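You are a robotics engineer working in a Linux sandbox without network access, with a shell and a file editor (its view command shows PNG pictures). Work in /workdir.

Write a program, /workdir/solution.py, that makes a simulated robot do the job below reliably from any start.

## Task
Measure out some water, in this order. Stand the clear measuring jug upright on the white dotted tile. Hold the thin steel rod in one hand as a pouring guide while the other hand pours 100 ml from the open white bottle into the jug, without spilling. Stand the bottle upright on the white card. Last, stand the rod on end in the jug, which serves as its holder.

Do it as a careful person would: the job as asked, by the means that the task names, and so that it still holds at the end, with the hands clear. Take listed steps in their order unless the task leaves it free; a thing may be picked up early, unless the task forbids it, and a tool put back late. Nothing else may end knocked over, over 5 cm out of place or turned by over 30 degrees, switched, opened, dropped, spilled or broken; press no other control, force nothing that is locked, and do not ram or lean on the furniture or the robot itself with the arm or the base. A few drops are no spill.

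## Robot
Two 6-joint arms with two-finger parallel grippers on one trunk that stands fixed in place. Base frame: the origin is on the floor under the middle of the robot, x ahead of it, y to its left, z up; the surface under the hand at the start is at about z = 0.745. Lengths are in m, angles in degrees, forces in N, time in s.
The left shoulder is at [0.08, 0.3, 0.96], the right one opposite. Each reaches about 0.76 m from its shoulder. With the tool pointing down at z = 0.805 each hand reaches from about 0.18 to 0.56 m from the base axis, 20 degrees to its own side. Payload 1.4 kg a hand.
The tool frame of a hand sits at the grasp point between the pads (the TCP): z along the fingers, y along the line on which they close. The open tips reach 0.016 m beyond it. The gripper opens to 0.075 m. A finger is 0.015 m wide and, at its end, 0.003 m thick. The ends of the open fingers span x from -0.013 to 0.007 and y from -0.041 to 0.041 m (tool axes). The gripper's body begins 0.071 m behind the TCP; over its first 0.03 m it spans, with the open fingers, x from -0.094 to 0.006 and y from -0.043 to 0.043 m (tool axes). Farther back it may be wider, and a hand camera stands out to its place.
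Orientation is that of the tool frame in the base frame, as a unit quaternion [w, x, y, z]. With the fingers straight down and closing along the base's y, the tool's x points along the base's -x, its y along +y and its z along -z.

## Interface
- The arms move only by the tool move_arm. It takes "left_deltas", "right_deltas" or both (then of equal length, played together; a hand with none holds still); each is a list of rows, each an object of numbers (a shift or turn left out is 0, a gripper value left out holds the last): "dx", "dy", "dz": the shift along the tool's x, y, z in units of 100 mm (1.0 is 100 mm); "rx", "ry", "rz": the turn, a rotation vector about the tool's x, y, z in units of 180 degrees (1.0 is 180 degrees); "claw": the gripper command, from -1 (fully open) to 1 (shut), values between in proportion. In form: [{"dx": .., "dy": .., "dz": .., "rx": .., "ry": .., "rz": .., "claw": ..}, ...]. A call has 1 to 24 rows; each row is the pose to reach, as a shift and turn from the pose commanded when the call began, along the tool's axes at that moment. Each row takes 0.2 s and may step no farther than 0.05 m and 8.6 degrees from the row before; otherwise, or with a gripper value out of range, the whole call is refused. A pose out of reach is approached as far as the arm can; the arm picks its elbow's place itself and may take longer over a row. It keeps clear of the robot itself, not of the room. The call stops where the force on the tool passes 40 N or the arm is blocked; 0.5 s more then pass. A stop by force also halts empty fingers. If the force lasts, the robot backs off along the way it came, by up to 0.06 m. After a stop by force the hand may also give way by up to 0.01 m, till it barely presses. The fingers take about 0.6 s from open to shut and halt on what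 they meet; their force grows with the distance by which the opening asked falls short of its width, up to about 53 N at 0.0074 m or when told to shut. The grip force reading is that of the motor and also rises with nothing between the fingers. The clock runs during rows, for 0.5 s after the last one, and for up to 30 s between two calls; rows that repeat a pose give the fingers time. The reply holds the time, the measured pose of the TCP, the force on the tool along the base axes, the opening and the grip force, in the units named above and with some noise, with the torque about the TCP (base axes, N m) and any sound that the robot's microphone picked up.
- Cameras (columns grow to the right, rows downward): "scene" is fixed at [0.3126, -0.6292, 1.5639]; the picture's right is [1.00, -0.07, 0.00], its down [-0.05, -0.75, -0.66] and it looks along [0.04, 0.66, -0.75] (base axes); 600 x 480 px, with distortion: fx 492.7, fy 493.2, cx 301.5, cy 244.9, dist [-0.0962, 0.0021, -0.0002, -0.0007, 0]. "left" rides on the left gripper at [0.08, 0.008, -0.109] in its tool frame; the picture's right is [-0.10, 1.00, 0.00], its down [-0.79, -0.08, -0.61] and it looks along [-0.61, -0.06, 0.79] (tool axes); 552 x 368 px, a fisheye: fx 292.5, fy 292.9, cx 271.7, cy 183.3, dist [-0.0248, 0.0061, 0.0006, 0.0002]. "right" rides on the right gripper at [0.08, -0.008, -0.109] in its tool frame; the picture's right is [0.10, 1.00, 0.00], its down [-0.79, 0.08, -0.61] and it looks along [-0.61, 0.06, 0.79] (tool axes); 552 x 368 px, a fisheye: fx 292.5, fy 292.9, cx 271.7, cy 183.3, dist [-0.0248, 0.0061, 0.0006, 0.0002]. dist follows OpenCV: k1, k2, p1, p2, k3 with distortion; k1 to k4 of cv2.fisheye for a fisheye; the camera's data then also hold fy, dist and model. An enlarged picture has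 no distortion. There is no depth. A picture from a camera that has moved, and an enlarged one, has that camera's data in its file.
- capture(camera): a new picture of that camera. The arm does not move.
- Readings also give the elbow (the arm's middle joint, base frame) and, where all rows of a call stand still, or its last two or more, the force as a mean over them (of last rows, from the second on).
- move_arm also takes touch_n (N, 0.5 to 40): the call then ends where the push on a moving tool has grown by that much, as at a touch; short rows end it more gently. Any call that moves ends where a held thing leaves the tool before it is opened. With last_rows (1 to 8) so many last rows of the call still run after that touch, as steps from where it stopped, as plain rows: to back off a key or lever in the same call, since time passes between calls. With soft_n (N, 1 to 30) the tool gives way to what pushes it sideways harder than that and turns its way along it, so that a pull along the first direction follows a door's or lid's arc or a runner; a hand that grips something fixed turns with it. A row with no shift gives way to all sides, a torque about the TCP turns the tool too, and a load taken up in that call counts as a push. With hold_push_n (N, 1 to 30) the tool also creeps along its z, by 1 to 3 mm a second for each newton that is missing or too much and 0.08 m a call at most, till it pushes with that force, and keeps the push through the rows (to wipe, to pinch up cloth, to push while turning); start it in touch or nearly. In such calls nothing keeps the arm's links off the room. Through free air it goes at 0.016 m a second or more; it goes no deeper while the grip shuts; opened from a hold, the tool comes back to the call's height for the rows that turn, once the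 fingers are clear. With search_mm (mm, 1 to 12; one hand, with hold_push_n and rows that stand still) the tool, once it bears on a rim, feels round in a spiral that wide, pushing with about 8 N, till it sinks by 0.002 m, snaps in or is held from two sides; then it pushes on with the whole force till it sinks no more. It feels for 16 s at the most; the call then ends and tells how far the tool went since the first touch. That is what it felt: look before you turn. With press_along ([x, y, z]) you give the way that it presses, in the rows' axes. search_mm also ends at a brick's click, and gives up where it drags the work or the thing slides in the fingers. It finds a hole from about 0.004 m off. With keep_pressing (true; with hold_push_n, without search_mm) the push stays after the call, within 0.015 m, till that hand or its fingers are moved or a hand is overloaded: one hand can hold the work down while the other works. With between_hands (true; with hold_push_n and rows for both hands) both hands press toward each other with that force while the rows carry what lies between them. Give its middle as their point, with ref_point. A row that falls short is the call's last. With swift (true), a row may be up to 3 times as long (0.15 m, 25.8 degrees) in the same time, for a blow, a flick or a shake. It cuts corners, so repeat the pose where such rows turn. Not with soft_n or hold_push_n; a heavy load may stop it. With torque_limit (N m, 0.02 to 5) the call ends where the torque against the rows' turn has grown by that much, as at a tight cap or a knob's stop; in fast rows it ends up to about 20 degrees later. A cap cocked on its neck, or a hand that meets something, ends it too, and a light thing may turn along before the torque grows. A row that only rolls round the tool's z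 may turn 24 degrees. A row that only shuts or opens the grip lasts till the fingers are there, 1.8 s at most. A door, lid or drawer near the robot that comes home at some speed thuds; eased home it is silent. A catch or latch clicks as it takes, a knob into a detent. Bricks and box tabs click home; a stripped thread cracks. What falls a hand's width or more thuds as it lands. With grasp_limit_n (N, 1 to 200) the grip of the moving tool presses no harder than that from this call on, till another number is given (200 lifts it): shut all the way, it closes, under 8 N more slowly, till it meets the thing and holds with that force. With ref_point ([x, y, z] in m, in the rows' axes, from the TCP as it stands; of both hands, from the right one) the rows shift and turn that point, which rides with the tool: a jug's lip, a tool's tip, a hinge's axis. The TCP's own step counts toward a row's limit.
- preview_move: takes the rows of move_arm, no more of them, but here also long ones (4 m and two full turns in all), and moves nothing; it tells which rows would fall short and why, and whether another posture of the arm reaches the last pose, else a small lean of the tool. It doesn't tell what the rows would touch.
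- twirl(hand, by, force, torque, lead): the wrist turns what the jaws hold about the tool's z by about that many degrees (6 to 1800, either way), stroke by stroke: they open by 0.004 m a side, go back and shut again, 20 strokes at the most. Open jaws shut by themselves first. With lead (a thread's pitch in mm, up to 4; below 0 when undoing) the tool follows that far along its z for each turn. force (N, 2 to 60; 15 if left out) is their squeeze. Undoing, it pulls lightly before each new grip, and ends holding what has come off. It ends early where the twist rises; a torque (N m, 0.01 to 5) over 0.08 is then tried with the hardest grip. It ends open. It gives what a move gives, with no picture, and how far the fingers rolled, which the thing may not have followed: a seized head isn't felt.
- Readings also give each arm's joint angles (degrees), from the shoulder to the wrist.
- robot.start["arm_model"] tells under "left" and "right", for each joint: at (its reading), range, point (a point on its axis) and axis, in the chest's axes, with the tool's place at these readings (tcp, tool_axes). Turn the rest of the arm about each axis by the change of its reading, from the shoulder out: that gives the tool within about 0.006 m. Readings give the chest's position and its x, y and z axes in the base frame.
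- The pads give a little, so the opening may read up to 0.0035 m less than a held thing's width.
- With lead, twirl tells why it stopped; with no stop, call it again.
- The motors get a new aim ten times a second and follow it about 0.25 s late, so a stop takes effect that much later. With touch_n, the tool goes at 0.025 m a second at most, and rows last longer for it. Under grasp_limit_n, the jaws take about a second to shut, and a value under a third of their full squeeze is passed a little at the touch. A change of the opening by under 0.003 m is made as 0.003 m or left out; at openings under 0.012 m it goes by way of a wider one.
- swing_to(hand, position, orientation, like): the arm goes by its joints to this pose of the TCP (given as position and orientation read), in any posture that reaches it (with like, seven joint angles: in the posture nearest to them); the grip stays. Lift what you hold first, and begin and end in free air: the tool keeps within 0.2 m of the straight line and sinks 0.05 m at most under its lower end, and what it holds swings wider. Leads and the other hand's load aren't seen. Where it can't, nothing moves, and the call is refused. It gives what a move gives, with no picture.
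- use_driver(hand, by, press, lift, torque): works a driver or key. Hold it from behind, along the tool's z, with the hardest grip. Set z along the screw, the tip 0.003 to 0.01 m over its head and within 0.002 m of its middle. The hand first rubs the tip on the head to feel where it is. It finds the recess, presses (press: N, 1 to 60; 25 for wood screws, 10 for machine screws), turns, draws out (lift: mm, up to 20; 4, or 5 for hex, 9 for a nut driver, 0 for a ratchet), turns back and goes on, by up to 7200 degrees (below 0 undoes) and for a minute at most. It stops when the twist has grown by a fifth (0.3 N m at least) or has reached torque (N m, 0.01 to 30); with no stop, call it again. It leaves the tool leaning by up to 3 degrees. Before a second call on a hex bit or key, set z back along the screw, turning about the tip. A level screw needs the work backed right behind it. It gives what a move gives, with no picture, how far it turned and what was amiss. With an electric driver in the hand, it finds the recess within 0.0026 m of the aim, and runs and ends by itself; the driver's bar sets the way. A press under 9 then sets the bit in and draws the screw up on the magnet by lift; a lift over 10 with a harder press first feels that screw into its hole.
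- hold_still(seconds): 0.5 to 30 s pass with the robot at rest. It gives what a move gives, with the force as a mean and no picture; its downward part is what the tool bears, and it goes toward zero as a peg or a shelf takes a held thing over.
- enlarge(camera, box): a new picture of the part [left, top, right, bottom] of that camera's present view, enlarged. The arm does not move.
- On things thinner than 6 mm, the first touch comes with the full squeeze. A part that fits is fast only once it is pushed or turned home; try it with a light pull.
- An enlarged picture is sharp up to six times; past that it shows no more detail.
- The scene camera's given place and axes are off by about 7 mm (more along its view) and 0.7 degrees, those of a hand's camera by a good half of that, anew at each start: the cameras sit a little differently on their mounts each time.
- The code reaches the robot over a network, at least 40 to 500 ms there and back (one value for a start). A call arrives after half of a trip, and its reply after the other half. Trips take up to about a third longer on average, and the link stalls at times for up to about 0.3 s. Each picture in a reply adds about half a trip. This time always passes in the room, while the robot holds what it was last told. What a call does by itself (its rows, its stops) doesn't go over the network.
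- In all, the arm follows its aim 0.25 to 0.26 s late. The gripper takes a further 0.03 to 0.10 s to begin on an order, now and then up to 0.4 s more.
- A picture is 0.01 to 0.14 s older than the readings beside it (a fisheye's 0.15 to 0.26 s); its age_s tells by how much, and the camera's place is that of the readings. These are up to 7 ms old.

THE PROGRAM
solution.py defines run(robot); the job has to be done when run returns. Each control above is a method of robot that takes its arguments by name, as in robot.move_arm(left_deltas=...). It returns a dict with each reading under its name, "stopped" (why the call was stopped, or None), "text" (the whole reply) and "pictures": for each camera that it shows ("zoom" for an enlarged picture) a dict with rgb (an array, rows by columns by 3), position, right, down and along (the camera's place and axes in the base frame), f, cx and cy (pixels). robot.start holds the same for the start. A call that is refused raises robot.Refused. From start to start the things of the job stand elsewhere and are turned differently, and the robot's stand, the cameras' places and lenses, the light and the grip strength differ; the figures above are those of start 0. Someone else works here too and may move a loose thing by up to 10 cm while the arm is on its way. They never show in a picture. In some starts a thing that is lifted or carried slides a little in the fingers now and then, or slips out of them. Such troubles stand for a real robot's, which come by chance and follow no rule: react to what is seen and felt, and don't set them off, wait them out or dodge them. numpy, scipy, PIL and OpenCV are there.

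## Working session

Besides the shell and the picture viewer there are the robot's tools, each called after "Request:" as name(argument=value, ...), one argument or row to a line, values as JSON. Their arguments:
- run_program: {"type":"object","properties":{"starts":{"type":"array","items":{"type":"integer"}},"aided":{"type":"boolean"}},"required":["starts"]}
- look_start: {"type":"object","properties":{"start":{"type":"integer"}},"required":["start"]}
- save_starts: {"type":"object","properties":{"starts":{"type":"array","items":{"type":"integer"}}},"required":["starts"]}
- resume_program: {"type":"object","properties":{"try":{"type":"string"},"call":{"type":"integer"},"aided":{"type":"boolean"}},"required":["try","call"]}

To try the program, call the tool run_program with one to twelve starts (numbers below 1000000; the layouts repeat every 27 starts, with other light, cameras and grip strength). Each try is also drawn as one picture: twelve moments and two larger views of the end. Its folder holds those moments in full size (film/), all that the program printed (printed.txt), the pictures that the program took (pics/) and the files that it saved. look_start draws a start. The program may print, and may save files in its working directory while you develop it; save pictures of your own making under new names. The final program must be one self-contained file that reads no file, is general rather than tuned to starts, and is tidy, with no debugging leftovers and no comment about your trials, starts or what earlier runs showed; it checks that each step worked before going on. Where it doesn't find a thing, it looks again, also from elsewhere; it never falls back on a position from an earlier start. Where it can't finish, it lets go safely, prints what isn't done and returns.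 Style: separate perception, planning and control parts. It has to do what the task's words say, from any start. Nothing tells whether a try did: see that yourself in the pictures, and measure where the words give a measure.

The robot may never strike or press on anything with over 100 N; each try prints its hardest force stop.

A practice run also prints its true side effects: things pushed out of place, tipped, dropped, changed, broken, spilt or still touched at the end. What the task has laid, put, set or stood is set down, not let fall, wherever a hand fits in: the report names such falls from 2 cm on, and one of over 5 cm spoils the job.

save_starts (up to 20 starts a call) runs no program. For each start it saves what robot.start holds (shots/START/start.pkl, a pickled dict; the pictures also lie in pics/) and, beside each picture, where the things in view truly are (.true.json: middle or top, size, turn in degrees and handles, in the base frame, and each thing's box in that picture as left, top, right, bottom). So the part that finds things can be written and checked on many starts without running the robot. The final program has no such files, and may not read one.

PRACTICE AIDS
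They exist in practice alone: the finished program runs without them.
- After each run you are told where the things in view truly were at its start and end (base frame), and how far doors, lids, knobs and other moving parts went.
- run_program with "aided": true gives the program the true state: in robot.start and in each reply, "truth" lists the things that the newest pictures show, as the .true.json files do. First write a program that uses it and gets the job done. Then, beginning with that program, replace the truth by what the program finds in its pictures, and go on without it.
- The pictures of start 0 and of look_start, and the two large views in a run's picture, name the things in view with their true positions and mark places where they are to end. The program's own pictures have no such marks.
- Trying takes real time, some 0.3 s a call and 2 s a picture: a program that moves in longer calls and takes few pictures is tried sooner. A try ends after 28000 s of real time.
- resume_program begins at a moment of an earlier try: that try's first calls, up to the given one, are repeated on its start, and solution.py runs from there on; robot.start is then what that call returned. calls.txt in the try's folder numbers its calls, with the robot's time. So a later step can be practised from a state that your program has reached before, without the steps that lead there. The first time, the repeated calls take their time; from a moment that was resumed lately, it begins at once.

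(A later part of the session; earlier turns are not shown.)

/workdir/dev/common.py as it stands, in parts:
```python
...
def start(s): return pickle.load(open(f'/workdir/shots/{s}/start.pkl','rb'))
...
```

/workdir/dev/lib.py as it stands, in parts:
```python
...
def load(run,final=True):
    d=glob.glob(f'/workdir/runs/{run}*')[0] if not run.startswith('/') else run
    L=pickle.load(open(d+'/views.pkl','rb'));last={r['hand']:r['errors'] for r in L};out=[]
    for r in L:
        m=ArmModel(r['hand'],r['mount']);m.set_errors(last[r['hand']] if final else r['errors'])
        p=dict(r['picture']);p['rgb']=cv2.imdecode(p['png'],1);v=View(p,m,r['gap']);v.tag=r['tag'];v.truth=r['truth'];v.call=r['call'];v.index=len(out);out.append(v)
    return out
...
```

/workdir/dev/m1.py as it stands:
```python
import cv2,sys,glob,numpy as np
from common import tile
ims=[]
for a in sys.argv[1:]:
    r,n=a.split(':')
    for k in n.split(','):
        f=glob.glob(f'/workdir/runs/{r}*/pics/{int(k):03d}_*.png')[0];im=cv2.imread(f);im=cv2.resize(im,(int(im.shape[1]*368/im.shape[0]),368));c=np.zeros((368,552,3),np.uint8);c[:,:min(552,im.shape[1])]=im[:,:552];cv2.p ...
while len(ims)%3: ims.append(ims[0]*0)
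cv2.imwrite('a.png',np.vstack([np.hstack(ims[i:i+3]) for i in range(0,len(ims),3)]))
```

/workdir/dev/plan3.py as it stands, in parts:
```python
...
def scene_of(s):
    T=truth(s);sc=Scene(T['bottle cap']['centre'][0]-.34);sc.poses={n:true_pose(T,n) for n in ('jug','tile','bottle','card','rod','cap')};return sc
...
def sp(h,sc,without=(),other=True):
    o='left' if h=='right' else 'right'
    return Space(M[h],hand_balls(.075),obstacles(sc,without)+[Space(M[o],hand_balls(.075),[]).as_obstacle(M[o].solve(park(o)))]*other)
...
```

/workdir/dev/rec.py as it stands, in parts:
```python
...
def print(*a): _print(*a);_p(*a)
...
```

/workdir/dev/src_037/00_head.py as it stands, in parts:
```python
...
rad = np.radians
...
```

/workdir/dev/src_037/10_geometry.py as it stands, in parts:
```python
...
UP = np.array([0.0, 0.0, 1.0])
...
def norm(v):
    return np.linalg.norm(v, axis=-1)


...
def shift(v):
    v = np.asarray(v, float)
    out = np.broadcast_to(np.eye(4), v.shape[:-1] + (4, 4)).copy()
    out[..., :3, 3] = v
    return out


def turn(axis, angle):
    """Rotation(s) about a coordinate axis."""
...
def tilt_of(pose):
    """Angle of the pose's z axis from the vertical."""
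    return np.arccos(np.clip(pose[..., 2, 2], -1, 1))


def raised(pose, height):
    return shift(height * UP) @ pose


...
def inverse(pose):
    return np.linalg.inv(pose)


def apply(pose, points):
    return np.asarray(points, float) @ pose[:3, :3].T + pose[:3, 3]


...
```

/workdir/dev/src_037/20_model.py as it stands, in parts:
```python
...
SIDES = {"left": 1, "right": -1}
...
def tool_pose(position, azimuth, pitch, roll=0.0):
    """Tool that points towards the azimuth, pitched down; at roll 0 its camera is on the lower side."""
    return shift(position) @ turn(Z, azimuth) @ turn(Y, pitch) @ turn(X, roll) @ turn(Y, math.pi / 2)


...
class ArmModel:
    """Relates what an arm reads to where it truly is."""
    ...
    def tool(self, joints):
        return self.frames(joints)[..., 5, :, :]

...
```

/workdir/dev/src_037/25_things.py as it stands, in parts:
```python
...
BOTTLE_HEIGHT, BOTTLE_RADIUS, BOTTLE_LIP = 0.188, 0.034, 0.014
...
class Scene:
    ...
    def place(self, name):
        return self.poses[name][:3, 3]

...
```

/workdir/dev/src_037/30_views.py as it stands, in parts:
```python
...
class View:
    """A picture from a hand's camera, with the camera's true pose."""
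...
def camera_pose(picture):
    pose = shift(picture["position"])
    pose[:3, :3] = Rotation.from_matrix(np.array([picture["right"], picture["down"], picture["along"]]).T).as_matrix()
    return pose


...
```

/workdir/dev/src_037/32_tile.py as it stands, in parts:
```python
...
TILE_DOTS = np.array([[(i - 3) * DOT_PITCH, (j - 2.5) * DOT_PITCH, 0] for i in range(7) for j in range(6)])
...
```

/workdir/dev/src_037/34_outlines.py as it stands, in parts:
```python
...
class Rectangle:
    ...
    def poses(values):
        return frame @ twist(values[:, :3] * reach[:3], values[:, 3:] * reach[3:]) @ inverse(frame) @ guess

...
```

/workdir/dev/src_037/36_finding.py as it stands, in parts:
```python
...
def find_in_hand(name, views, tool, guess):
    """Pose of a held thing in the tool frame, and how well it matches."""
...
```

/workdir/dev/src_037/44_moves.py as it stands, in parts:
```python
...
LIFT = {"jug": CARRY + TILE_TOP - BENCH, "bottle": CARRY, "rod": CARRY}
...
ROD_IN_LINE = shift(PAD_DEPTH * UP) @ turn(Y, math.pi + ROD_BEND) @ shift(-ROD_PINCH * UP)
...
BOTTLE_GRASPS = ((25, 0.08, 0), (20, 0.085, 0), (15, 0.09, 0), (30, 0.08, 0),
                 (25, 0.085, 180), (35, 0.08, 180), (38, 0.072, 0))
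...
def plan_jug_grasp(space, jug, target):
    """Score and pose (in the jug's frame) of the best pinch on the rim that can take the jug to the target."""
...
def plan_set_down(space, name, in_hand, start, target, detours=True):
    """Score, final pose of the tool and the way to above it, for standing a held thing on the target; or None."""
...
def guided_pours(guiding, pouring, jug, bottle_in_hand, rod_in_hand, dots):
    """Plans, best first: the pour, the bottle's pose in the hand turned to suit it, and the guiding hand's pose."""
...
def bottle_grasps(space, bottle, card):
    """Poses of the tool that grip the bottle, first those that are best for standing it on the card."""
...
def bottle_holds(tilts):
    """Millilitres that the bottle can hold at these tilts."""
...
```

```bash
cd /workdir/dev; python - <<'E'
import glob,cv2,numpy as np,os
for run in ('037_start235',):
    fs=sorted(glob.glob(f'/workdir/runs/{run}/pics/*.png'),key=lambda f:int(os.path.basename(f).split('_')[0]))
    L=[l.split() for l in open(f'/workdir/runs/{run}/calls.txt')]
    P=[l for l in L if l[3] in('capture','enlarge')]
    fs=[f for f in fs if not os.path.basename(f).startswith('000_')]
    print(len(fs),len(P))
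    T={int(l[0]):(f,float(l[1])) for l,f in zip(P,fs)}
    ims=[]
    for c in (213,214,219,280,301,323,344,365,401,422,482,576,692,802,932,1112,1130,1131,1136,1158,1159,1164,1352,1422):
        k=min(T,key=lambda k:abs(k-c));f,t=T[k];im=cv2.imread(f);h=300;im=cv2.resize(im,(int(im.shape[1]*h/im.shape[0]),h));w=im.shape[1];im=im[:,(w-300)//2:(w+300)//2].copy()
        cv2.putText(im,f'{k} {t:.0f}s {os.path.basename(f)[:-4]}',(4,14),0,.5,(0,255,255));ims.append(im)
    cv2.imwrite('a.png',np.vstack([np.hstack(ims[i:i+6]) for i in range(0,24,6)]))
E
```

```text
596 596
```

View /workdir/dev/a.png

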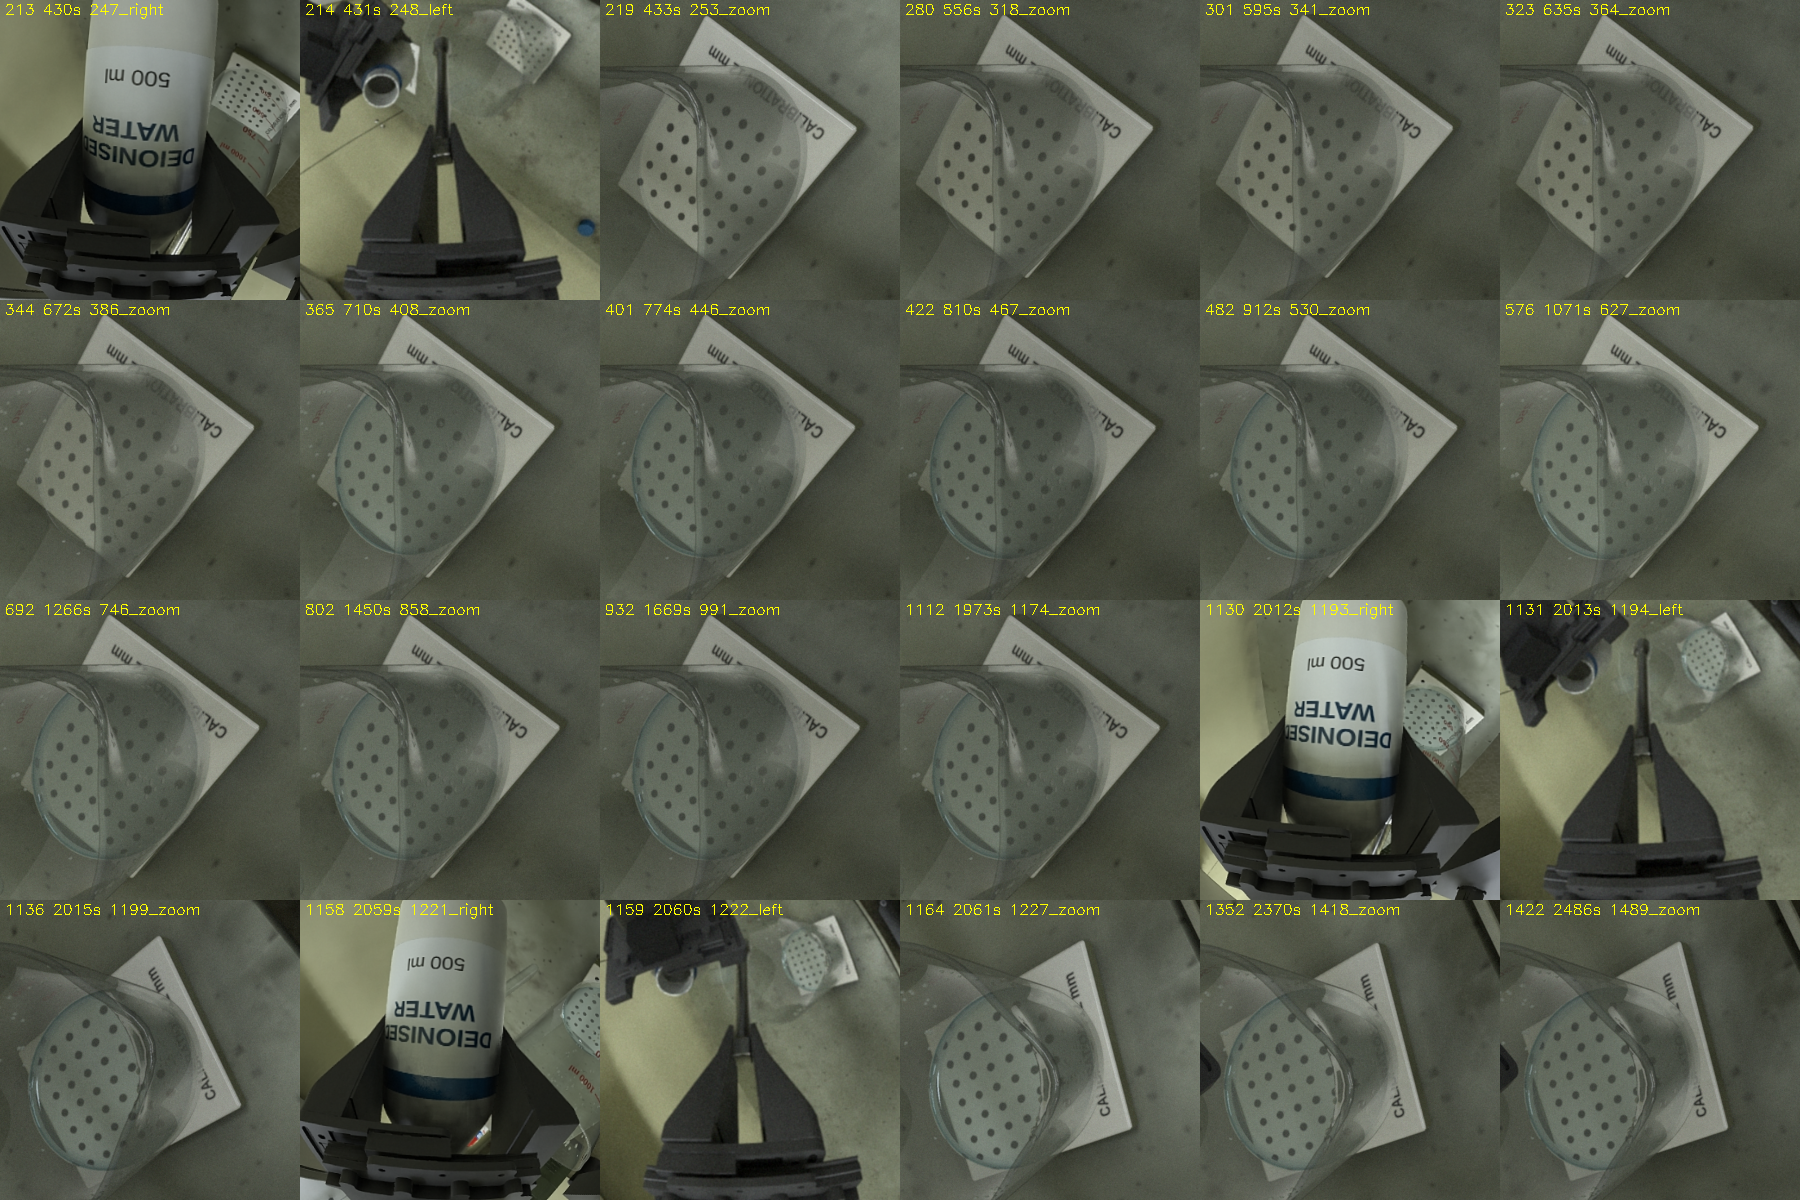

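```bash
cd /workdir/dev; python - <<'E'
from lib import *
t=np.arange(70,125,2);print(np.c_[t,bottle_holds(rad(t)).round()].T)
E
cd ..; cat exp/weigh.py; for d in runs/0{28,29,30,31}_*; do echo "$(basename $d) onset $(grep level $d/log.txt | awk '$7>5{print $6; exit}') last $(grep level $d/log.txt | tail -1 | awk '{print $6,$7}') n $(grep -c level $d/log.txt)"; done
```

```text
[[ 70.  72.  74.  76.  78.  80.  82.  84.  86.  88.  90.  92.  94.  96.  98. 100. 102. 104. 106. 108. 110. 112. 114. 116. 118. 120. 122. 124.]
 [436. 420. 401. 375. 343. 308. 270. 232. 194. 156. 120.  87.  57.  32.  17.   9.   4.   1.   0.   0.   0.   0.   0.   0.   0.   0.   0.   0.]]
# ---- dev: emptying the jug at the end to learn the true amount
_fin=Job.finish
def _finish(self):
    _fin(self)
    print('TRUTH AT END',[(t['name'],t['centre'],t['yaw'],t['tilt']) for t in self.link.call('capture',camera='scene').get('truth',[])])
    self.scene.poses.pop('rod',None);_p('weigh')
    for _ in range(3):
        try:
            arm=next((a for a in self.arms if a.held),None)
            if arm is None:
                arm,grasp=self.plan_jug();self.take(arm,'jug',self.scene['jug']@grasp);self.lift(arm)
            sp=self.airspace(arm);J=RANDOM.uniform(JOINT_LOW+.1,JOINT_HIGH-.1,(60000,6));T=arm.model.tool(J)
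            J=J[(tilt_of(T@arm.in_hand)>rad(115))&(T[:,0,3]>self.scene.bench_edge+.05)&(T[:,2,3]<1.1)];J=J[sp.clearance(J)>.03]
            for j in J[np.argsort(norm(J-arm.joints))][:10]:
                r=sp.route(arm.joints,j,.02)
                if r: arm.travel(r);self.link.wait(12);print('emptied',np.degrees(tilt_of(arm.pose@arm.in_hand)));return
        except Trouble as t: print('weigh',t)
Job.finish=_finish
028_start162 onset 84.0 last 85.7 25.7 n 38
028_start164 onset 81.9 last 87.3 99.2 n 22
028_start165 onset 81.9 last 88.1 98.9 n 25
028_start168 onset 84.0 last 90.9 101.5 n 25
028_start171 onset 83.0 last 88.5 99.2 n 24
028_start175 onset 80.9 last 86.3 103.5 n 21
028_start179 onset 81.9 last 87.1 98.4 n 21
028_start180 onset 81.9 last 88.3 99.1 n 25
029_start162 onset 83.0 last 88.8 99.8 n 23
029_start189 onset 83.0 last 88.1 98.6 n 24
029_start201 onset 85.1 last 91.7 100.4 n 26
029_start202 onset 83.0 last 87.3 98.0 n 22
029_start203 onset 81.9 last 87.4 101.1 n 23
029_start204 onset  last  n 0
029_start205 onset 87.4 last 92.8 99.4 n 24
029_start206 onset 81.9 last 89.3 99.1 n 34
030_start204 onset 87.4 last 93.6 102.4 n 25
030_start207 onset  last  n 0
030_start208 onset 83.0 last 88.7 98.1 n 23
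030_start209 onset 87.4 last 93.4 102.0 n 25
030_start210 onset 85.1 last 90.5 98.3 n 27
030_start211 onset 82.0 last 87.9 100.1 n 25
030_start212 onset 84.0 last 89.9 101.5 n 24
030_start213 onset 84.0 last 89.8 99.6 n 24
031_start214 onset  last  n 0
031_start215 onset  last  n 0
031_start217 onset 81.9 last 85.7 100.5 n 26
031_start218 onset 81.9 last 86.0 98.6 n 43
031_start219 onset 83.0 last 89.1 100.2 n 25
031_start220 onset 85.1 last 89.0 98.3 n 34
031_start221 onset 89.8 last 92.0 105.8 n 25
031_start222 onset 87.4 last 93.0 99.2 n 25
```

```bash
cd /workdir/dev; export OMP_NUM_THREADS=1 OPENBLAS_NUM_THREADS=1; grep level ../runs/030_start204/log.txt | awk '{printf "%s:%s ",$6,$7}'; echo; grep level ../runs/029_start205/log.txt | awk '{printf "%s:%s ",$6,$7}'; echo; cat > q81.py <<'E'
from plan3 import *
import lib
G_=guided_pours.__globals__
def setup(s):
    sc=scene_of(s)
    J={h:plan_jug_grasp(sp(h,sc,['jug']),sc['jug'],sc.place('tile')) for h in SIDES}
    h=max(J,key=lambda h:J[h][0]+.3*(h=='left') if J[h] else 0);g=J[h][1];Q=plan_set_down(sp(h,sc,['jug']),'jug',inverse(g),raised(sc["jug"],LIFT["jug"])@g,sc.place('tile'))
    sc.poses['jug']=Q[1]@inverse(g);del sc.poses['rod']
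    Ts=bottle_grasps(sp('right',sc,['bottle']),sc['bottle'],sc.place('card'))
    bp=sc.poses.pop('bottle');dots=apply(sc.dots(),TILE_DOTS);dots=dots[norm(dots-sc.place('jug'))<.04]
    return sc,Ts,bp,dots
if __name__=='__main__':
  for s in map(int,sys.argv[1:]):
    sc,Ts,bp,dots=setup(s);o=[]
    for tilts in ([0,25,45,68,83,98],[0,25,45,68,83,96,104],[0,25,45,68,83,96,110]):
        G_['POUR_TILTS']=rad(tilts);r=[]
        for T in Ts[:3]:
            n=[len(guided_pours(sp('left',sc,[],False),sp('right',sc,[],False),sc['jug'],turn(Y,sag)@inverse(T)@bp,ROD_IN_LINE,dots)) for sag in rad([-2.5,2.5])]
            r.append(n)
            if min(n)>=5: break
        o.append(str(r))
    print(s,' | '.join(o),flush=True)
E
(python q81.py $(seq 0 13) > o1.txt & python q81.py $(seq 14 26) > o2.txt; wait); cat o1.txt o2.txt
```

```text
47.0:1.4 58.8:-0.0 63.9:-0.7 67.2:-1.2 69.7:-1.2 71.6:0.2 73.1:-0.4 74.3:-0.1 75.5:-1.0 76.6:-0.7 77.7:-0.5 78.8:-0.2 79.8:0.1 80.9:1.0 81.9:0.8 83.0:1.2 84.0:0.6 85.1:-0.9 86.2:-1.0 87.4:21.5 88.5:39.4 89.8:60.2 91.2:71.7 92.1:87.7 93.6:102.4 
47.0:-1.6 58.8:-0.0 63.9:-0.1 67.2:-1.8 69.7:-0.8 71.6:-1.6 73.1:-3.3 74.3:-0.5 75.5:-0.3 76.6:-1.7 77.7:-1.4 78.8:-0.4 79.8:0.2 80.9:-2.4 81.9:-2.8 83.0:-2.6 84.0:-1.0 85.1:-1.2 86.2:-0.4 87.4:13.6 88.5:37.9 89.8:58.7 91.2:84.3 92.8:99.4 
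0 [[8, 8]] | [[8, 8]] | [[8, 8]]
1 [[8, 8]] | [[8, 8]] | [[7, 8]]
2 [[8, 8]] | [[8, 8]] | [[5, 8]]
3 [[8, 8]] | [[8, 8]] | [[8, 8]]
4 [[8, 8]] | [[8, 8]] | [[8, 8]]
5 [[8, 8]] | [[8, 8]] | [[6, 8]]
6 [[8, 8]] | [[8, 8]] | [[0, 5], [2, 8], [0, 0]]
7 [[8, 8]] | [[8, 8]] | [[1, 8], [6, 8]]
8 [[8, 8]] | [[8, 8]] | [[3, 8], [8, 8]]
9 [[8, 8]] | [[8, 8]] | [[7, 8]]
10 [[8, 8]] | [[8, 8]] | [[7, 8]]
11 [[8, 8]] | [[8, 8]] | [[4, 8], [8, 8]]
12 [[8, 8]] | [[8, 8]] | [[8, 8]]
13 [[8, 8]] | [[8, 8]] | [[1, 6], [3, 8], [0, 1]]
14 [[8, 8]] | [[8, 8]] | [[7, 8]]
15 [[8, 8]] | [[8, 8]] | [[8, 8]]
16 [[8, 8]] | [[8, 8]] | [[8, 8]]
17 [[8, 8]] | [[8, 8]] | [[7, 8]]
18 [[8, 8]] | [[8, 8]] | [[7, 8]]
19 [[7, 8]] | [[5, 8]] | [[3, 7], [6, 7]]
20 [[8, 8]] | [[8, 8]] | [[8, 8]]
21 [[6, 8]] | [[7, 6]] | [[0, 2], [0, 4], [0, 0]]
22 [[8, 8]] | [[8, 8]] | [[8, 8]]
23 [[8, 8]] | [[8, 8]] | [[5, 8]]
24 [[8, 8]] | [[8, 8]] | [[8, 8]]
25 [[8, 8]] | [[8, 8]] | [[8, 8]]
26 [[8, 8]] | [[8, 8]] | [[4, 8], [8, 8]]
```

```bash
cd /workdir/dev; export OMP_NUM_THREADS=1 OPENBLAS_NUM_THREADS=1; cat > pics.py <<'E'
from lib import *
import json
def pic_views(run,gap=.066):
    d=f'/workdir/runs/{run}';fs=sorted(glob.glob(d+'/pics/*.png'),key=lambda f:int(os.path.basename(f).split('_')[0]));fs=[f for f in fs if not os.path.basename(f).startswith('000_')]
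    P=[l.split() for l in open(d+'/calls.txt')];P=[l for l in P if l[3] in('capture','enlarge')]
    return [(int(l[0]),float(l[1]),f) for l,f in zip(P,fs)]
_m=pickle.load(open('/workdir/runs/036_start109/views.pkl','rb'));MOUNT={r['hand']:r['mount'] for r in _m}
def view(f,hand,gap,model=None):
    p=json.load(open(f[:-4]+'.json'));p['rgb']=cv2.imread(f)[:,:,::-1].copy()
    return View(p,model or ArmModel(hand,MOUNT[hand]),gap)
E
cat > q82.py <<'E'
from pics import *
for run in sys.argv[1:]:
    print(run);g=None
    for c,t,f in pic_views(run):
        if f.endswith('right.png') and t>250:
            v=view(f,'right',.066)
            R=[find_in_hand('bottle',[v],v.tool,inverse(tool_pose(h*UP,0,rad(p),rad(r)))) for p,h,r in BOTTLE_GRASPS] if g is None else [find_in_hand('bottle',[v],v.tool,g)]
            ih,m=max(R,key=lambda r:r[1])
            if m>.33:
                g=ih;ax=ih[:3,2];print(c,round(t),os.path.basename(f),f'{m:.2f} pitch in hand {np.degrees(math.atan2(-ax[2],abs(ax[0]))):.1f} side {np.degrees(ax[1]):.1f} lip',(apply(ih,[0,0,BOTTLE_HEIGHT])*1e3).round(),f'tilt {np.degrees(tilt_of(v.tool@ih)):.0f}')
E
python q82.py 037_start235 037_start232 037_start231; grep -h "in hand bottle" ../runs/0{29,30}*/log.txt | cut -d' ' -f7-20 | cut -c1-70 | head -40
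```

```text
037_start235
188 381 220_right.png 0.34 pitch in hand 39.7 side -0.2 lip [ 82.   0. -68.] tilt 119
195 392 227_right.png 0.38 pitch in hand 41.3 side -0.8 lip [ 79.  -1. -64.] tilt 117
204 416 237_right.png 0.40 pitch in hand 41.2 side -0.9 lip [ 75.  -2. -60.] tilt 115
213 430 247_right.png 0.44 pitch in hand 41.1 side -1.6 lip [ 76.  -4. -60.] tilt 79
1122 1998 1185_right.png 0.35 pitch in hand 40.0 side -2.0 lip [ 73.  -6. -59.] tilt 118
1130 2012 1193_right.png 0.40 pitch in hand 39.9 side -2.5 lip [ 74.  -6. -59.] tilt 67
1150 2045 1213_right.png 0.35 pitch in hand 39.7 side -2.9 lip [ 75.  -7. -60.] tilt 105
1158 2059 1221_right.png 0.41 pitch in hand 40.0 side -2.9 lip [ 74.  -6. -59.] tilt 85
1431 2505 1498_right.png 0.34 pitch in hand 39.4 side -2.9 lip [ 49.  -5. -39.] tilt 106
1455 2550 1522_right.png 0.37 pitch in hand 37.4 side -4.1 lip [ 39.  -1. -25.] tilt 78
1461 2559 1528_right.png 0.34 pitch in hand 40.3 side -4.1 lip [ 40.  -2. -30.] tilt 44
037_start232
219 397 253_right.png 0.39 pitch in hand 44.3 side -1.0 lip [ 91.  -2. -72.] tilt 18
232 413 266_right.png 0.47 pitch in hand 46.4 side -0.6 lip [ 90.  -1. -70.] tilt 20
239 430 274_right.png 0.45 pitch in hand 46.7 side -1.0 lip [ 85.   0. -64.] tilt 20
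246 441 281_right.png 0.47 pitch in hand 44.3 side -1.2 lip [ 85.   0. -65.] tilt 43
434 766 480_right.png 0.45 pitch in hand 41.6 side -0.7 lip [ 86.   1. -66.] tilt 16
444 781 490_right.png 0.52 pitch in hand 41.4 side -0.8 lip [ 86.   0. -67.] tilt 52
471 820 518_right.png 0.49 pitch in hand 41.6 side -0.3 lip [ 86.   1. -66.] tilt 4
481 835 528_right.png 0.41 pitch in hand 41.0 side 0.3 lip [ 77.   3. -63.] tilt 53
750 1230 805_right.png 0.39 pitch in hand 38.4 side 0.2 lip [ 82.   2. -68.] tilt 4
805 1314 861_right.png 0.35 pitch in hand 37.2 side -0.5 lip [ 81.   1. -68.] tilt 119
812 1323 868_right.png 0.40 pitch in hand 38.4 side -0.1 lip [ 72.   1. -61.] tilt 117
814 1324 870_right.png 0.39 pitch in hand 38.4 side -0.2 lip [ 71.   1. -60.] tilt 116
851 1393 908_right.png 0.38 pitch in hand 37.3 side 0.3 lip [ 45.   3. -42.] tilt 99
037_start231
223 392 256_right.png 0.34 pitch in hand 43.2 side -0.6 lip [ 81.  -2. -64.] tilt 12
228 417 262_right.png 0.38 pitch in hand 45.8 side -1.3 lip [ 83.  -4. -63.] tilt 106
465 831 511_right.png 0.35 pitch in hand 44.2 side -0.8 lip [ 78.  -2. -60.] tilt 72
0.37 change [-1.8  0.8  1.4] [-0.2 -1.8  0.4] err [-2. -0.
0.36 change [ 0.5 -0.5 -0.5] [ 0.   0.2 -0. ] err
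0.36 change [ 0.3 -0.5 -0.6] [ 0.   0.4 -0. ] err
0.37 change [ 1.3  0.1 -0.9] [ 0.1  0.6 -0.1] err [1.
0.31 change [-1.5  1.5 -2.8] [-0.3 -1.9  0.6] err [-3. -1. 
0.35 change [ 0.4 -0.1 -0.5] [-0.1  0.3  0.1] err [-3. 
0.43 change [ 1.1 -0.8 -1.3] [ 0.1  1.  -0.3] err [-2.
0.34 change [ 0.3  0.4 -0.1] [-0.1 -0.1  0.1] err [-0. -0.
0.47 change [0.8 0.2 1.2] [-0.1  0.1 -0.2] err [-1.  1. 
0.40 change [-0.5  0.2 -0.2] [-0.  -0.3 -0.1] err [-1.  1.
0.50 change [0.2 1.  0.3] [-0.2  0.2 -0.4] err [1. 0. 0.]
0.47 change [0.6 0.6 1.2] [-0.1  0.6 -0.3] err [ 0. -1. 
0.28 change [-3.4  1.5  1.7] [-0.4 -2.2  0.8] err [-0. 
0.30 change [ 0.4 -0.3 -0.4] [ 0.   0.3 -0. ] err
0.37 change [ 1.5 -0.7 -1.7] [ 0.2  1.2 -0.4] err [-0. 
0.33 change [-1.8  1.2  2.4] [-0.3 -1.8  0.6] err [2. 0.
0.33 change [-0.3  0.5  1.9] [-0.2 -1.8  0.4] err [-2. -1.
0.30 change [-1.2 -0.4  1.3] [ 0.1 -1.2 -0.1] err [-2. -1. 
0.37 change [ 2.2 -0.7 -2.5] [ 0.1  1.9 -0.3] err [-1. -1.
0.30 change [-3.6  0.5  4.1] [ 0.  -3.3 -0.1] err [-1.
0.27 change [-4.3  0.2  1.1] [-0.1 -3.   0.2] err [-0.
0.43 change [-0.9 -0.4 -0.1] [0.  0.3 0.1] err [-1. -2.  0.]
0.37 change [-0.1 -0.1 -0.3] [ 0.  -0.1  0. ] err [
0.39 change [-0.7 -0.7 -0.2] [ 0.2 -0.3  0.4] err [-1. -1. 
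0.43 change [ 0.9  1.1 12.8] [-0.3  6.9 -0.5] err [-0. -3.
0.34 change [-3.6  1.2  2.7] [-0.3 -1.9  0.8] err [ 1.
0.36 change [-0. -0.  0.] [-0.  -0.1  0. ] err [0.
0.41 change [ 2.8 -1.6  0.1] [ 0.2 -0.2 -0.6] err [1. 1.
0.35 change [-2.1 -0.3 12.4] [ 0.3 -7.3 -0.7] err [-1.  3. 
0.27 change [-0.5 -0.3 -2.2] [ 0.   0.1 -0. ] err [-0.
0.32 change [32.8  2.4  8.8] [-0.5  1.9  1.2] err [-1.
0.30 change [ 1.3 -0.5 -1.7] [ 0.   0.3 -0.1] err [1.
0.34 change [ 0.2 -1.1  5.9] [ 0.4 -5.2 -0.7] err [1. 1.
0.32 change [ 0.1 -0.7  2.2] [ 0.  -1.8 -0.1] err [
0.32 change [-0.3  0.8 -1. ] [-0.2 -1.1  0.5] err [ 3.
0.29 change [-2.   0.8  1.2] [-0.3 -1.8  0.6] err [2.
0.32 change [-0.2  0.2  0.3] [-0.1 -0.2  0.2] err [1. 0.
0.39 change [ 1.  -1.  -1.3] [ 0.2  1.  -0.4]
0.31 change [ 0.2  0.8 -0.3] [-0.1  0.2  0.3] err [3.
0.32 change [-2.3  0.3  3. ] [-0.  -2.4  0. ]
```

Request:
save_starts(
  starts=[231,232,235],
)

```text
shots/231: start.pkl, pics/000_scene.true.json, pics/000_right.true.json, pics/000_left.true.json
shots/232: start.pkl, pics/000_scene.true.json, pics/000_right.true.json, pics/000_left.true.json
shots/235: start.pkl, pics/000_scene.true.json, pics/000_right.true.json, pics/000_left.true.json
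```

```bash
cd /workdir/dev; export OMP_NUM_THREADS=1 OPENBLAS_NUM_THREADS=1; cat >> pics.py <<'E'
def set_mounts(start):
    s=pickle.load(open(f'/workdir/shots/{start}/start.pkl','rb'))
    for h in SIDES:
        P=shift(s[h+'_position']);P[:3,:3]=Rotation.from_quat(np.roll(s[h+'_orientation'],-1)).as_matrix();MOUNT[h]=inverse(P)@camera_pose(s['pictures'][h])
E
sed -i 's/    print(run);g=None/    print(run);g=None;set_mounts(run[-3:]);print(MOUNT["right"][:3].round(3).tolist())/' q82.py; python q82.py 037_start235 037_start232 037_start231
```

```text
037_start235
[[0.099, -0.787, -0.609, 0.08], [0.995, 0.077, 0.062, -0.008], [-0.002, -0.612, 0.791, -0.11]]
188 381 220_right.png 0.34 pitch in hand 39.8 side -0.2 lip [ 82.   0. -68.] tilt 119
195 392 227_right.png 0.38 pitch in hand 41.3 side -1.0 lip [ 80.  -2. -64.] tilt 117
204 416 237_right.png 0.40 pitch in hand 41.2 side -1.0 lip [ 75.  -2. -60.] tilt 115
213 430 247_right.png 0.43 pitch in hand 41.2 side -1.6 lip [ 76.  -4. -61.] tilt 79
1122 1998 1185_right.png 0.36 pitch in hand 40.1 side -1.9 lip [ 75.  -5. -61.] tilt 117
1130 2012 1193_right.png 0.40 pitch in hand 40.0 side -2.6 lip [ 74.  -6. -60.] tilt 67
1150 2045 1213_right.png 0.36 pitch in hand 39.8 side -3.1 lip [ 75.  -7. -60.] tilt 105
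1158 2059 1221_right.png 0.41 pitch in hand 40.0 side -3.3 lip [ 74.  -6. -59.] tilt 85
1431 2505 1498_right.png 0.34 pitch in hand 39.5 side -3.1 lip [ 49.  -5. -40.] tilt 106
1455 2550 1522_right.png 0.38 pitch in hand 37.3 side -4.6 lip [ 34.  -2. -21.] tilt 78
1461 2559 1528_right.png 0.34 pitch in hand 40.2 side -5.7 lip [ 36.  -4. -27.] tilt 44
037_start232
[[0.096, -0.786, -0.611, 0.08], [0.995, 0.076, 0.059, -0.008], [-0.001, -0.614, 0.789, -0.11]]
219 397 253_right.png 0.35 pitch in hand 44.3 side -0.8 lip [ 83.  -2. -65.] tilt 18
232 413 266_right.png 0.47 pitch in hand 46.7 side -0.4 lip [ 84.  -1. -65.] tilt 20
239 430 274_right.png 0.46 pitch in hand 46.6 side -0.7 lip [ 85.   0. -64.] tilt 20
246 441 281_right.png 0.46 pitch in hand 44.9 side -0.7 lip [ 84.   1. -67.] tilt 42
434 766 480_right.png 0.46 pitch in hand 41.8 side -0.2 lip [ 86.   1. -67.] tilt 16
444 781 490_right.png 0.52 pitch in hand 41.3 side -0.2 lip [ 86.   1. -68.] tilt 51
471 820 518_right.png 0.49 pitch in hand 41.6 side -0.0 lip [ 86.   1. -67.] tilt 4
481 835 528_right.png 0.41 pitch in hand 40.9 side 0.4 lip [ 77.   3. -64.] tilt 53
750 1230 805_right.png 0.39 pitch in hand 38.4 side 0.2 lip [ 82.   2. -69.] tilt 4
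805 1314 861_right.png 0.35 pitch in hand 37.3 side -0.4 lip [ 81.   1. -69.] tilt 119
812 1323 868_right.png 0.40 pitch in hand 38.3 side -0.0 lip [ 72.   1. -61.] tilt 117
814 1324 870_right.png 0.40 pitch in hand 38.3 side -0.2 lip [ 72.   1. -61.] tilt 116
851 1393 908_right.png 0.39 pitch in hand 37.2 side 0.3 lip [ 45.   3. -43.] tilt 99
037_start231
[[0.098, -0.787, -0.61, 0.08], [0.995, 0.077, 0.06, -0.008], [0.0, -0.613, 0.79, -0.11]]
237 429 271_right.png 0.39 pitch in hand 37.0 side 0.6 lip [ 66.   1. -58.] tilt 115
244 450 279_right.png 0.40 pitch in hand 36.9 side -0.1 lip [ 73.  -1. -62.] tilt 112
255 466 290_right.png 0.38 pitch in hand 36.8 side 0.3 lip [ 75.  -1. -64.] tilt 79
418 743 462_right.png 0.38 pitch in hand 36.9 side 0.7 lip [ 68.  -1. -59.] tilt 114
```

```bash
cd /workdir/dev; export OMP_NUM_THREADS=1 OPENBLAS_NUM_THREADS=1; cat > q82.py <<'E'
from pics import *
for a in sys.argv[1:]:
    run,cs=a.split(':');cs=list(map(int,cs.split(',')));print(run);g=None;set_mounts(run[-3:])
    for c,t,f in pic_views(run):
        if c in cs:
            v=view(f,'right',.066)
            if g is None:
                g=min([inverse(tool_pose(h*UP,0,rad(p),rad(r))) for p,h,r in BOTTLE_GRASPS],key=lambda g:tilt_of(v.tool@g));print('guess',np.degrees(tilt_of(v.tool@g)).round(1),g[:3,3].round(3),g[:3,2].round(2))
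            R=[find_in_hand('bottle',[v],v.tool,g) for _ in range(3)]
            g=R[0][0];o=''
            for ih,m in R:
                ax=ih[:3,2];o+=f' | {m:.2f} pitch {np.degrees(math.atan2(-ax[2],abs(ax[0]))):.1f} side {np.degrees(ax[1]):.1f} lip {(apply(ih,[0,0,BOTTLE_HEIGHT])*1e3).round()}'
            print(c,round(t),os.path.basename(f),o,f'tilt {np.degrees(tilt_of(v.tool@ih)):.0f}')
E
python q82.py 037_start235:195,204,213,1122,1130,1150,1158,1431 037_start232:232,239,246,434,444,471,481,750; python m1.py 037_start235:227,237,247,1185,1193,1221 037_start232:266,274,281,480,490,528
```

```text
037_start235
guess 4.4 [0.08  0.    0.029] [-0.94  0.   -0.34]
195 392 227_right.png  | 0.39 pitch 23.9 side -0.0 lip [-93.  -2. -41.] | 0.38 pitch 22.5 side 0.5 lip [-93.  -1. -38.] | 0.38 pitch 22.6 side 0.5 lip [-93.  -1. -39.] tilt 4
204 416 237_right.png  | 0.35 pitch 22.5 side -0.5 lip [-93.  -3. -39.] | 0.35 pitch 22.5 side -0.5 lip [-93.  -3. -39.] | 0.35 pitch 22.3 side -0.4 lip [-93.  -3. -38.] tilt 7
213 430 247_right.png  | 0.41 pitch 21.4 side -0.3 lip [-93.  -3. -37.] | 0.41 pitch 21.4 side -0.3 lip [-93.  -3. -37.] | 0.41 pitch 21.4 side -0.3 lip [-93.  -3. -37.] tilt 47
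1122 1998 1185_right.png  | 0.30 pitch 32.1 side -0.2 lip [-86.  -2. -48.] | 0.30 pitch 31.9 side -0.2 lip [-86.  -2. -48.] | 0.30 pitch 32.0 side -0.4 lip [-86.  -3. -48.] tilt 12
1130 2012 1193_right.png  | 0.45 pitch 35.2 side -0.2 lip [-83.  -3. -55.] | 0.45 pitch 35.1 side -0.2 lip [-83.  -3. -55.] | 0.45 pitch 35.2 side -0.3 lip [-83.  -3. -55.] tilt 45
1150 2045 1213_right.png  | 0.36 pitch 35.8 side -0.4 lip [-82.  -3. -56.] | 0.37 pitch 35.8 side -0.5 lip [-82.  -3. -56.] | 0.36 pitch 35.9 side -0.5 lip [-82.  -3. -56.] tilt 7
1158 2059 1221_right.png  | 0.40 pitch 34.9 side -0.7 lip [-83.  -4. -54.] | 0.40 pitch 34.9 side -0.7 lip [-83.  -4. -54.] | 0.40 pitch 34.8 side -0.7 lip [-83.  -4. -54.] tilt 44
1431 2505 1498_right.png  | 0.39 pitch 34.5 side -0.8 lip [-85.  -4. -54.] | 0.39 pitch 34.5 side -0.8 lip [-85.  -4. -54.] | 0.39 pitch 34.5 side -0.8 lip [-85.  -4. -54.] tilt 7
037_start232
guess 3.7 [-0.077 -0.     0.036] [ 0.91  0.   -0.42]
232 413 266_right.png  | 0.45 pitch 25.5 side -0.2 lip [101.   2. -48.] | 0.45 pitch 25.5 side -0.2 lip [101.   2. -48.] | 0.45 pitch 25.5 side -0.2 lip [101.   2. -48.] tilt 4
239 430 274_right.png  | 0.39 pitch 25.7 side -0.4 lip [ 96.   2. -47.] | 0.40 pitch 23.0 side -0.6 lip [ 98.   2. -39.] | 0.39 pitch 25.8 side -0.3 lip [ 96.   2. -47.] tilt 3
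246 441 281_right.png  | 0.40 pitch 25.3 side -0.1 lip [ 96.   2. -46.] | 0.40 pitch 25.3 side -0.1 lip [ 96.   2. -46.] | 0.40 pitch 25.4 side -0.1 lip [ 96.   2. -47.] tilt 53
434 766 480_right.png  | 0.40 pitch 38.7 side -0.3 lip [ 85.   3. -62.] | 0.42 pitch 39.7 side -0.2 lip [ 85.   2. -63.] | 0.40 pitch 38.8 side -0.1 lip [ 84.   3. -61.] tilt 13
444 781 490_right.png  | 0.52 pitch 39.5 side -0.4 lip [ 85.   2. -64.] | 0.52 pitch 39.5 side -0.3 lip [ 85.   2. -64.] | 0.52 pitch 39.5 side -0.4 lip [ 85.   2. -64.] tilt 53
471 820 518_right.png  | 0.48 pitch 41.4 side -0.3 lip [ 86.   2. -67.] | 0.48 pitch 41.4 side -0.3 lip [ 86.   1. -67.] | 0.48 pitch 41.4 side -0.3 lip [ 86.   2. -67.] tilt 4
481 835 528_right.png  | 0.41 pitch 40.9 side 0.3 lip [ 77.   3. -64.] | 0.41 pitch 40.9 side 0.3 lip [ 77.   3. -64.] | 0.41 pitch 40.9 side 0.3 lip [ 77.   3. -64.] tilt 53
750 1230 805_right.png  | 0.39 pitch 38.3 side 0.1 lip [ 82.   2. -69.] | 0.39 pitch 38.3 side 0.2 lip [ 82.   2. -69.] | 0.39 pitch 38.4 side 0.1 lip [ 82.   2. -69.] tilt 5
```

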